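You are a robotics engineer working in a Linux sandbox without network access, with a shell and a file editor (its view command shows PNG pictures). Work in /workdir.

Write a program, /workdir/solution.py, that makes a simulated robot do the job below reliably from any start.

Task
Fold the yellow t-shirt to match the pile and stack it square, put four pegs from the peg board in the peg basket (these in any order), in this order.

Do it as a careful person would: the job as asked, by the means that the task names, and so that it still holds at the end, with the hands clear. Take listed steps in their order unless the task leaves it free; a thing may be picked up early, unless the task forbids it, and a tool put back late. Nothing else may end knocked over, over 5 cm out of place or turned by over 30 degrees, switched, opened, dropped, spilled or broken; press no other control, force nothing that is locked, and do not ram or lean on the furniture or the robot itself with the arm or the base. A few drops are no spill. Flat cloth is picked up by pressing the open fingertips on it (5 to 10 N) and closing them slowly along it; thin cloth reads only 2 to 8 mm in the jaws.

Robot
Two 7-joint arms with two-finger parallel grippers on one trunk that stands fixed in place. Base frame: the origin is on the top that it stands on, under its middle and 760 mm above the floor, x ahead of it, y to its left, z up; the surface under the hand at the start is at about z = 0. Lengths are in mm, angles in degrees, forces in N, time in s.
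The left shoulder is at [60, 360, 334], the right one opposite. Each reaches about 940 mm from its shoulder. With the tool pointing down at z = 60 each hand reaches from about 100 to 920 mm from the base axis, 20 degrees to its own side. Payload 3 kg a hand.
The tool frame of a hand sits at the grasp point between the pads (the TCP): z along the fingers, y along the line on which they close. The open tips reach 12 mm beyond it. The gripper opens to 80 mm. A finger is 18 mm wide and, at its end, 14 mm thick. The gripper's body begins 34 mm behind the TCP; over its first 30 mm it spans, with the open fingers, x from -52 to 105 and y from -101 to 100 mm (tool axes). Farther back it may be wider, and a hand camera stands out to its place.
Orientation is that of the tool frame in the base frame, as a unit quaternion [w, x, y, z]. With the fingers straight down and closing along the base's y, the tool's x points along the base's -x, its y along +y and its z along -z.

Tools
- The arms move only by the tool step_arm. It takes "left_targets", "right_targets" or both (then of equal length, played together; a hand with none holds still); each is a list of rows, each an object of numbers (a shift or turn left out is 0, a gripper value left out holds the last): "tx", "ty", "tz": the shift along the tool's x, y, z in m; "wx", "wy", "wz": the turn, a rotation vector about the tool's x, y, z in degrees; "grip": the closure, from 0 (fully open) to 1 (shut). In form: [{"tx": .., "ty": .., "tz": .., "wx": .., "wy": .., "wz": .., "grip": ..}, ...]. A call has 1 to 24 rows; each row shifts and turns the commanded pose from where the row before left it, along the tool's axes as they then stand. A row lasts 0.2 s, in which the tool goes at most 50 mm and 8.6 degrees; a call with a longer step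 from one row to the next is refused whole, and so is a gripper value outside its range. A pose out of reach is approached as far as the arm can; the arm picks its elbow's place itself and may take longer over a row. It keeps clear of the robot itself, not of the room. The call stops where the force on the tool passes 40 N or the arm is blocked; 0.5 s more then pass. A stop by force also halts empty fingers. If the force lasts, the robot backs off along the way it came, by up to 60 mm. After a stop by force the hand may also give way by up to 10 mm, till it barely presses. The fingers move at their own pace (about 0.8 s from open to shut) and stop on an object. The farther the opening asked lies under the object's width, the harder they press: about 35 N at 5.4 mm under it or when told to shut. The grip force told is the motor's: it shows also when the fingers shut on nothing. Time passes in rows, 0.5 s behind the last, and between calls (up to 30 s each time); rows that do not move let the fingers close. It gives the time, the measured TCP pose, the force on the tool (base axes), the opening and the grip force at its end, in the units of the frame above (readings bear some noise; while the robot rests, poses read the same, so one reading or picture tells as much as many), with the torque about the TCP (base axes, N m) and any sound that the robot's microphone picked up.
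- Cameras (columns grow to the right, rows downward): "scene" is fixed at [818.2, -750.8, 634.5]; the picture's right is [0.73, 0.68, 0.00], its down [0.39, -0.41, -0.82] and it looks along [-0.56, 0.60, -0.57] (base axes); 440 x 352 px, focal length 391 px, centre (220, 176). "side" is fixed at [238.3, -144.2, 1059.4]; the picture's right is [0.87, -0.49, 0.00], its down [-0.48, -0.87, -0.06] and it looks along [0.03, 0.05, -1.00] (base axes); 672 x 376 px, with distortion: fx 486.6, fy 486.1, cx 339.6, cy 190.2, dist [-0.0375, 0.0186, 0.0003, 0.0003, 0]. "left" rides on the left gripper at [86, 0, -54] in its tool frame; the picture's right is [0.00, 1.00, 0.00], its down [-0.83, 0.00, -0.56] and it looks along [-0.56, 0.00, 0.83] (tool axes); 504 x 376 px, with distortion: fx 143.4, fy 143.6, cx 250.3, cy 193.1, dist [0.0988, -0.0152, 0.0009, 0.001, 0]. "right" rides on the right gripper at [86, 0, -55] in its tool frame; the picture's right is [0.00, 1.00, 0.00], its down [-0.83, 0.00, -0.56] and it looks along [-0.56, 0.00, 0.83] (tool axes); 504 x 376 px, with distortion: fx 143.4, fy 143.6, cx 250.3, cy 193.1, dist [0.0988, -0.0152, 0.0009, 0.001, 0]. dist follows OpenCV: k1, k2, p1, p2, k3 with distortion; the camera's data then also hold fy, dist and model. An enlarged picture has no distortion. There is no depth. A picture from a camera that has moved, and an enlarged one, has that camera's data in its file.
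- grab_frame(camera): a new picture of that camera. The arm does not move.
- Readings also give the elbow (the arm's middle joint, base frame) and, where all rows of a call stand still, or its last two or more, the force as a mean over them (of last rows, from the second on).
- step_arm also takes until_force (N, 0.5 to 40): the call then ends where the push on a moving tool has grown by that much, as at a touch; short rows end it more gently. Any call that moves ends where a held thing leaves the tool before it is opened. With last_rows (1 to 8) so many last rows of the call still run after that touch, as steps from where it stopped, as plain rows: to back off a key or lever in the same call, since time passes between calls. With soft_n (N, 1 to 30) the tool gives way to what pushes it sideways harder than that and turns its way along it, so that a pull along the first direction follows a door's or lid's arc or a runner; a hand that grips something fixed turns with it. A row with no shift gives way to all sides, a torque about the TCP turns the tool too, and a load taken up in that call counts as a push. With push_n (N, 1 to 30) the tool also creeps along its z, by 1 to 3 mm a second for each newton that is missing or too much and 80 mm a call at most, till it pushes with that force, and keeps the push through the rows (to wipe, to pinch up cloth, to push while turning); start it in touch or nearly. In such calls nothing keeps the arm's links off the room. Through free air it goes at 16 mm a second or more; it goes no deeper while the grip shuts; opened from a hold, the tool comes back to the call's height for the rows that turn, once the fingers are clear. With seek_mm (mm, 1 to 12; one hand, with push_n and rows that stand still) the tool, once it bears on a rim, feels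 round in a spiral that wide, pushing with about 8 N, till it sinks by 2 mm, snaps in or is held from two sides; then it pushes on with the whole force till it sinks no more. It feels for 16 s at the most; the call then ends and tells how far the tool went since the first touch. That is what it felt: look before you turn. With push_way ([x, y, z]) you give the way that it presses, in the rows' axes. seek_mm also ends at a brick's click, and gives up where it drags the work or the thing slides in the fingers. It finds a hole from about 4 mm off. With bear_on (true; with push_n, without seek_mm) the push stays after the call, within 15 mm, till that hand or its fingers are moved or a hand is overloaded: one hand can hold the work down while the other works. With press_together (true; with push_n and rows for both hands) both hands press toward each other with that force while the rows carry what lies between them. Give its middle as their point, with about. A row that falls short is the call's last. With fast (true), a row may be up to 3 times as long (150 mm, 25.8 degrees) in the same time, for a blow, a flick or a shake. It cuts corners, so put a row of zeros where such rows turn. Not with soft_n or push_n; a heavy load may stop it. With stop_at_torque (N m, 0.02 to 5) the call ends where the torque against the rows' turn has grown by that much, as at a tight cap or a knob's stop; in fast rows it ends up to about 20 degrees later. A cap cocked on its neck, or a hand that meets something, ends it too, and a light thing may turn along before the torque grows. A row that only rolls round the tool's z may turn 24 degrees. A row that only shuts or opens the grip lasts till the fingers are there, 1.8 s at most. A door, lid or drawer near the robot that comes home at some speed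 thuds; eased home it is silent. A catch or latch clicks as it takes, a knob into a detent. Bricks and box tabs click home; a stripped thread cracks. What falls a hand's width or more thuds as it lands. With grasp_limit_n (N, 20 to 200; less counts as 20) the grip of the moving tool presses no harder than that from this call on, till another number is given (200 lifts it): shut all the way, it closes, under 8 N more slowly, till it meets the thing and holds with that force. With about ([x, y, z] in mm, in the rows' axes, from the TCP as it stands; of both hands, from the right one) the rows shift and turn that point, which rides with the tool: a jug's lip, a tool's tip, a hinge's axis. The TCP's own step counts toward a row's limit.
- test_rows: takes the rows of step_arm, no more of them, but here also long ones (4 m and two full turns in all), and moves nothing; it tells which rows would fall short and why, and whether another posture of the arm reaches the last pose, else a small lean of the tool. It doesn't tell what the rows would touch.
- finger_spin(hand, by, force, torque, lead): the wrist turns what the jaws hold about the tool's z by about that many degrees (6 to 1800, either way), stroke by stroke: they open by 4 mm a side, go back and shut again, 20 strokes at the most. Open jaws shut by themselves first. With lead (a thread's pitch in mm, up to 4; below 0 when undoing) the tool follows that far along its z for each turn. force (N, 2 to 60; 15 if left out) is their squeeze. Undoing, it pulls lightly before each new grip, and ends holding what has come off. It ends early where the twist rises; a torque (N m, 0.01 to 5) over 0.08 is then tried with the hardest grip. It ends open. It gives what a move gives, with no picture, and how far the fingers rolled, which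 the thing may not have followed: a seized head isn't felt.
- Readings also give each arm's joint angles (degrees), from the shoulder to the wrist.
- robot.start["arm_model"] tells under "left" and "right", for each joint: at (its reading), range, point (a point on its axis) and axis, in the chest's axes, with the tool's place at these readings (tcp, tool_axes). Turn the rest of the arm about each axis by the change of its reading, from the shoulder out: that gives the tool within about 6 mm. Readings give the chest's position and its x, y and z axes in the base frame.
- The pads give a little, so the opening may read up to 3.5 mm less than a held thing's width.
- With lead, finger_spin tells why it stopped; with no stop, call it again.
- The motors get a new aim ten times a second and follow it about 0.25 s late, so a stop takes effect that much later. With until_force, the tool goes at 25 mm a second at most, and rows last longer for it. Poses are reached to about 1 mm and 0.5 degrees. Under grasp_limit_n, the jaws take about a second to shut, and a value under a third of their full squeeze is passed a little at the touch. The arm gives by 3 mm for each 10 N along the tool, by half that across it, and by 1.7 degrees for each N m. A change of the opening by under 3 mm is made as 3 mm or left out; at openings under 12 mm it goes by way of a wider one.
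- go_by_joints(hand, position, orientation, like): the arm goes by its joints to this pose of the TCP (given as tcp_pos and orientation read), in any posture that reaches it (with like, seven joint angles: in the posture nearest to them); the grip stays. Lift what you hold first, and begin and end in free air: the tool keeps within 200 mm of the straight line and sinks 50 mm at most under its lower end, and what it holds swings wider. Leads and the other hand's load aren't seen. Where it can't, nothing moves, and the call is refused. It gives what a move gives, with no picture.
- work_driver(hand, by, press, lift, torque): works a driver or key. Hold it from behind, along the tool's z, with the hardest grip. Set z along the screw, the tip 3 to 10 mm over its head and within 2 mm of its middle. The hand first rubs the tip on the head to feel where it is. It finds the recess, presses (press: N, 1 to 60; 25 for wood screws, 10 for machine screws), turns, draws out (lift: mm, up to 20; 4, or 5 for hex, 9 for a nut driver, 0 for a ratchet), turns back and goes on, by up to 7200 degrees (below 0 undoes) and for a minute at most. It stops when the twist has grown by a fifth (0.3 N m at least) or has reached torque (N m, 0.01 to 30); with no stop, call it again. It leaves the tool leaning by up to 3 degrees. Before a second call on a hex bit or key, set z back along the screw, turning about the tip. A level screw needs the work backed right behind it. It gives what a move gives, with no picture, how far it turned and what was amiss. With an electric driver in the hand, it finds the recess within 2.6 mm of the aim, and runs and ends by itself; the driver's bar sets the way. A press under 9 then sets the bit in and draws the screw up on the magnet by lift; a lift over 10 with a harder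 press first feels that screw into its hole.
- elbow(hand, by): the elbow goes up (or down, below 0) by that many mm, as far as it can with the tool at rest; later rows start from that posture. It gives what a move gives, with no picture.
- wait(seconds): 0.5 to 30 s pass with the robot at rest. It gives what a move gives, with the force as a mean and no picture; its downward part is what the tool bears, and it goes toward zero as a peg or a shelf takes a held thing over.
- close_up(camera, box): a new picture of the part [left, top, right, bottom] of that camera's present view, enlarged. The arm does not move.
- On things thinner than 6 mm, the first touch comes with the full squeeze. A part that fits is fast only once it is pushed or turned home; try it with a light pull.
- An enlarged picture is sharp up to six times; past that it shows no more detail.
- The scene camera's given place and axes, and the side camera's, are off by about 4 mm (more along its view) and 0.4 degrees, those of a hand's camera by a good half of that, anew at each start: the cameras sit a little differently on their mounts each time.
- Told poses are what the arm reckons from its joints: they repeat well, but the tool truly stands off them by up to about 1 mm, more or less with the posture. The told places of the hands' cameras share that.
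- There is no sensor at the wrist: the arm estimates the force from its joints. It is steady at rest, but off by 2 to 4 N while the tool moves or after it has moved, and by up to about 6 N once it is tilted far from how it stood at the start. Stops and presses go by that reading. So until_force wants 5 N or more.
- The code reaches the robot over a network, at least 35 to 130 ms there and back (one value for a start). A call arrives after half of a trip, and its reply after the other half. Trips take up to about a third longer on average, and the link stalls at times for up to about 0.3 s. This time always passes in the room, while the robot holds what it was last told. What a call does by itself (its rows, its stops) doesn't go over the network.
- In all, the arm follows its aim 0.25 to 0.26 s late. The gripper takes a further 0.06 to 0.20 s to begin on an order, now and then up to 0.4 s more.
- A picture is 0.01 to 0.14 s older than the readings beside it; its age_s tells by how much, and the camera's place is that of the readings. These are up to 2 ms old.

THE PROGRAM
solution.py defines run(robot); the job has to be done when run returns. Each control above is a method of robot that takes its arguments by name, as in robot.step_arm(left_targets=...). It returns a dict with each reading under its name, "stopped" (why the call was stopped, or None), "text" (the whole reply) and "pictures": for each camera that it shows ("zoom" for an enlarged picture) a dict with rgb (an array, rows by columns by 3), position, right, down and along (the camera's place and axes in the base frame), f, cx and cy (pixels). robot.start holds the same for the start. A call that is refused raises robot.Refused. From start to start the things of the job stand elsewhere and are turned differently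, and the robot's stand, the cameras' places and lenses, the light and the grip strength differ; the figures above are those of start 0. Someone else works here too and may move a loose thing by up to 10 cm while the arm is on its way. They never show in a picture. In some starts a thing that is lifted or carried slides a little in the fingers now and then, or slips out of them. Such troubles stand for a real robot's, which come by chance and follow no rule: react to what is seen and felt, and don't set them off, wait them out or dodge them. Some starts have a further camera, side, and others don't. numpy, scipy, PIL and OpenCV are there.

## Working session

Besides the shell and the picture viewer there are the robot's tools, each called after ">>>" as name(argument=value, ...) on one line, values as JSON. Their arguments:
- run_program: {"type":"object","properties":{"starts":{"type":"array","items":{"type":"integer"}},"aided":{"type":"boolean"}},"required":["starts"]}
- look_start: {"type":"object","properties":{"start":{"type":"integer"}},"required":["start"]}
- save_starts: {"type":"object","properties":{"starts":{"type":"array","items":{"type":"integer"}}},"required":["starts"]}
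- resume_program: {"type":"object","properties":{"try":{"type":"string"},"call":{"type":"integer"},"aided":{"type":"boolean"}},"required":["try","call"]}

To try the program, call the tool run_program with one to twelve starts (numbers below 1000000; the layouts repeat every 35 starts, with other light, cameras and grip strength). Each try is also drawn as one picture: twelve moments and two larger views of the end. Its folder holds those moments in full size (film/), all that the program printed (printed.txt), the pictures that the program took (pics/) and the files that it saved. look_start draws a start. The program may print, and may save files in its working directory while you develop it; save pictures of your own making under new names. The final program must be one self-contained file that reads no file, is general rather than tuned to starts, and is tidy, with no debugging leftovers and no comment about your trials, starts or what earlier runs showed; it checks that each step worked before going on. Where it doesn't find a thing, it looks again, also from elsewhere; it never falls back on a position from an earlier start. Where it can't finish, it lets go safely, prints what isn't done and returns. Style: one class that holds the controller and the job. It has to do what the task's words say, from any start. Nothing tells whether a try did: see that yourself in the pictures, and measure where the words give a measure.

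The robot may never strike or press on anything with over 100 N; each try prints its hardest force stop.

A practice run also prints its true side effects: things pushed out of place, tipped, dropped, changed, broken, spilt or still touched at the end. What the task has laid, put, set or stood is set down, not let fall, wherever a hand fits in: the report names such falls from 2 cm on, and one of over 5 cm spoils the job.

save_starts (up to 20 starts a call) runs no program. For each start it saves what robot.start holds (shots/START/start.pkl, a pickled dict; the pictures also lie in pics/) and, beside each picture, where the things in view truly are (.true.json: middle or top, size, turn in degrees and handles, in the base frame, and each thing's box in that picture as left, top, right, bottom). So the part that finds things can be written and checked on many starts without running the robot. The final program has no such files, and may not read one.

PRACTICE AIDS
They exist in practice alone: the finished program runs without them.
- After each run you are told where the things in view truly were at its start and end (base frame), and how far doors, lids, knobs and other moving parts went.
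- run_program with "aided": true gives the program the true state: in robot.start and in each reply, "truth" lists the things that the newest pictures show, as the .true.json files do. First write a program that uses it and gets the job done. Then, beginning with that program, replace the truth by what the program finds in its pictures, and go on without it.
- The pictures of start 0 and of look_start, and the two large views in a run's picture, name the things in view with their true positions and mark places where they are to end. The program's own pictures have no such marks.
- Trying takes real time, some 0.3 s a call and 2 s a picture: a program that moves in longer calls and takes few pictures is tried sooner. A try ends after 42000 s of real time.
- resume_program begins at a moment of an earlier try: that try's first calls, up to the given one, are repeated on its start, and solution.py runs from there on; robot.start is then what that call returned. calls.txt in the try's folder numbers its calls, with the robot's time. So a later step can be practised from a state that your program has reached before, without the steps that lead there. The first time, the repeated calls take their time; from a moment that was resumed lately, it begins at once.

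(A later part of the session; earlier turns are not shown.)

View /workdir/tmp/o.jpg

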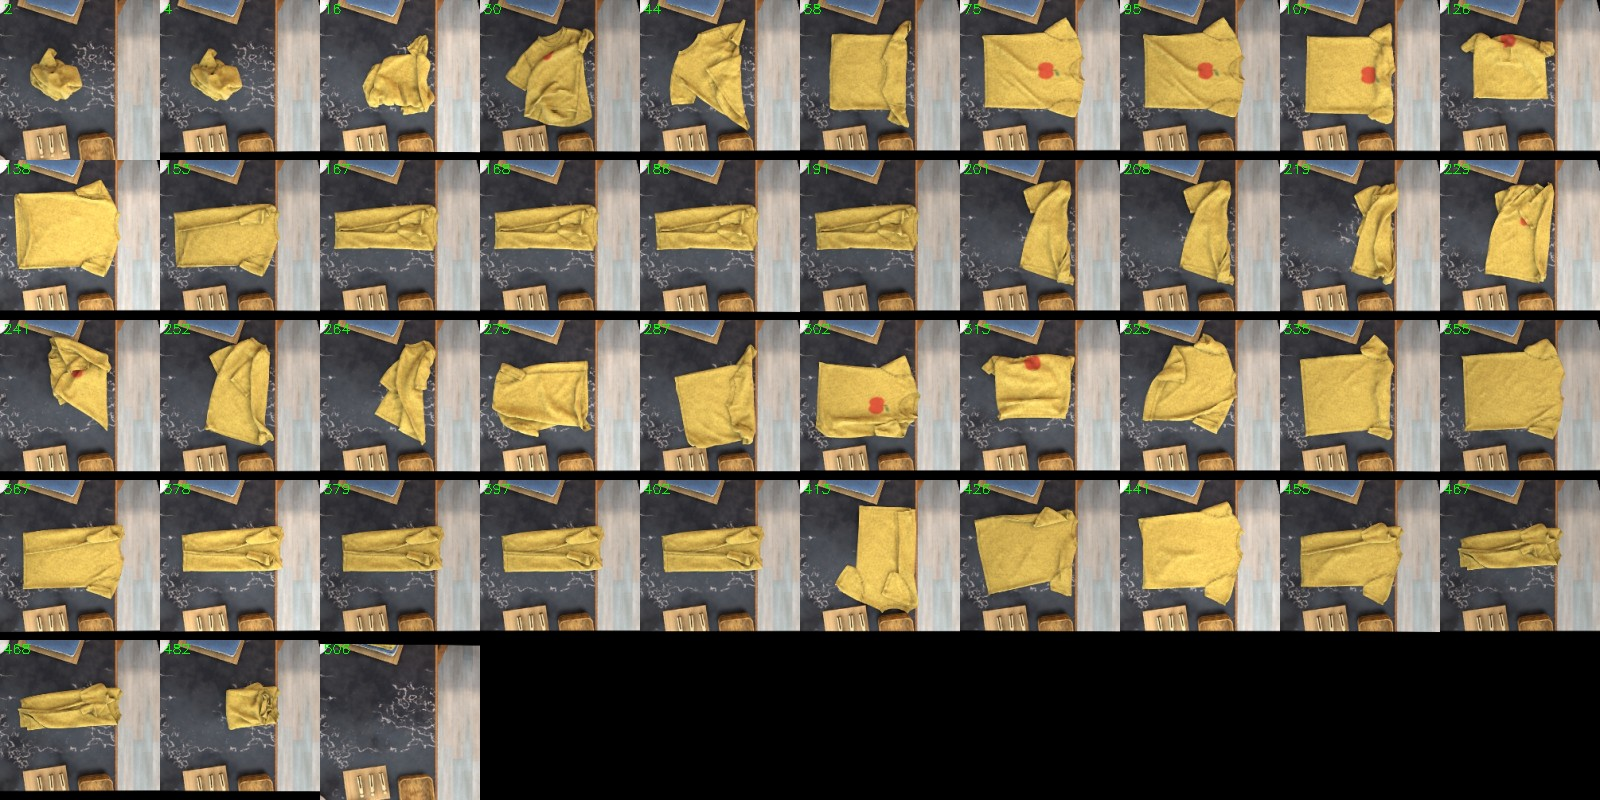

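View /workdir/runs/032_start153/film.png

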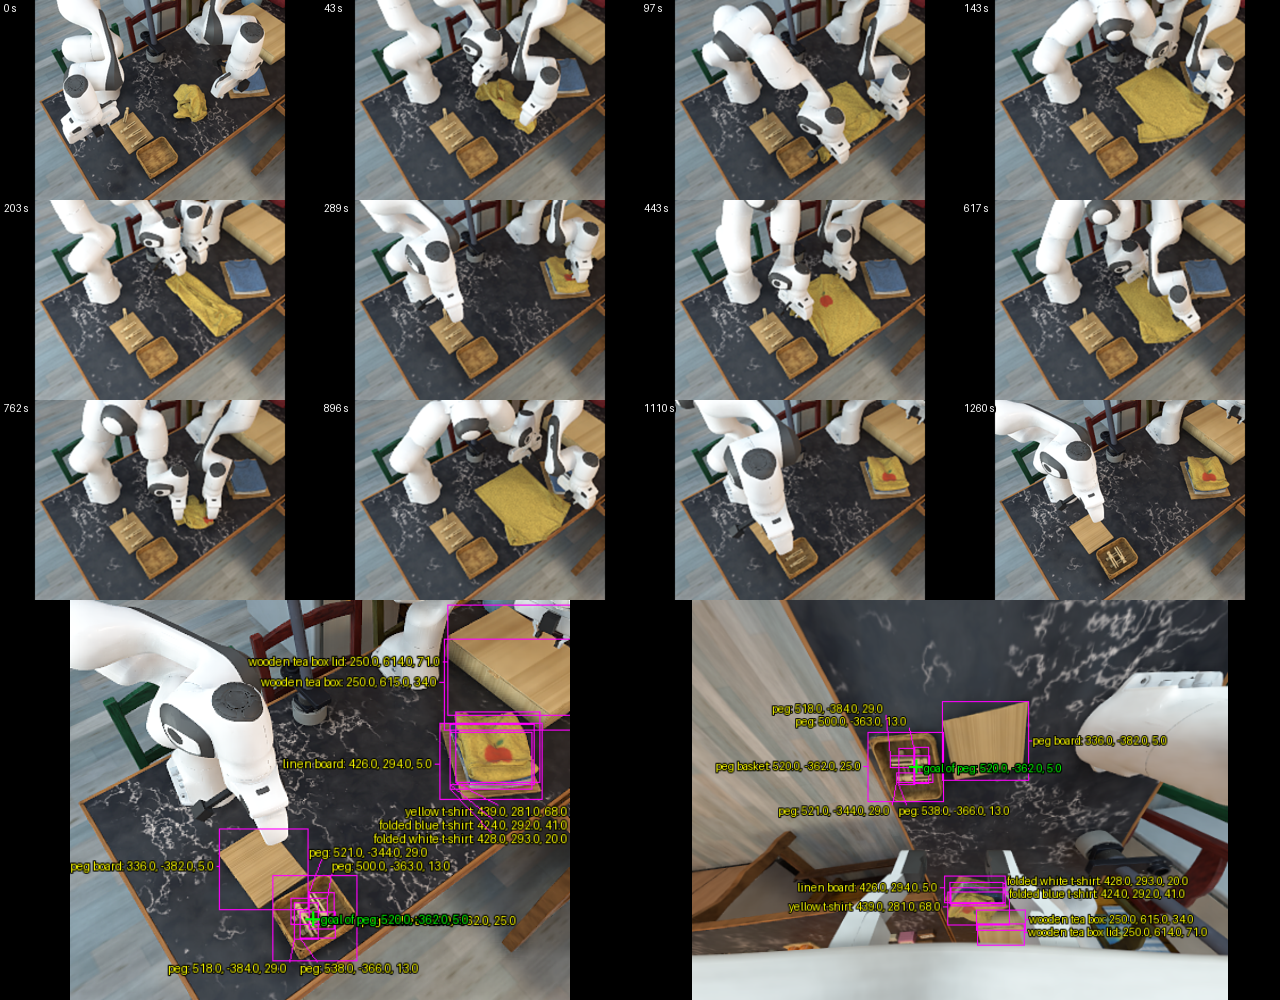

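```bash
cd /workdir; cmp solution.py runs/032_start158/solution.py && echo "solution.py is the program that was run last"
```

```text
solution.py is the program that was run last
```

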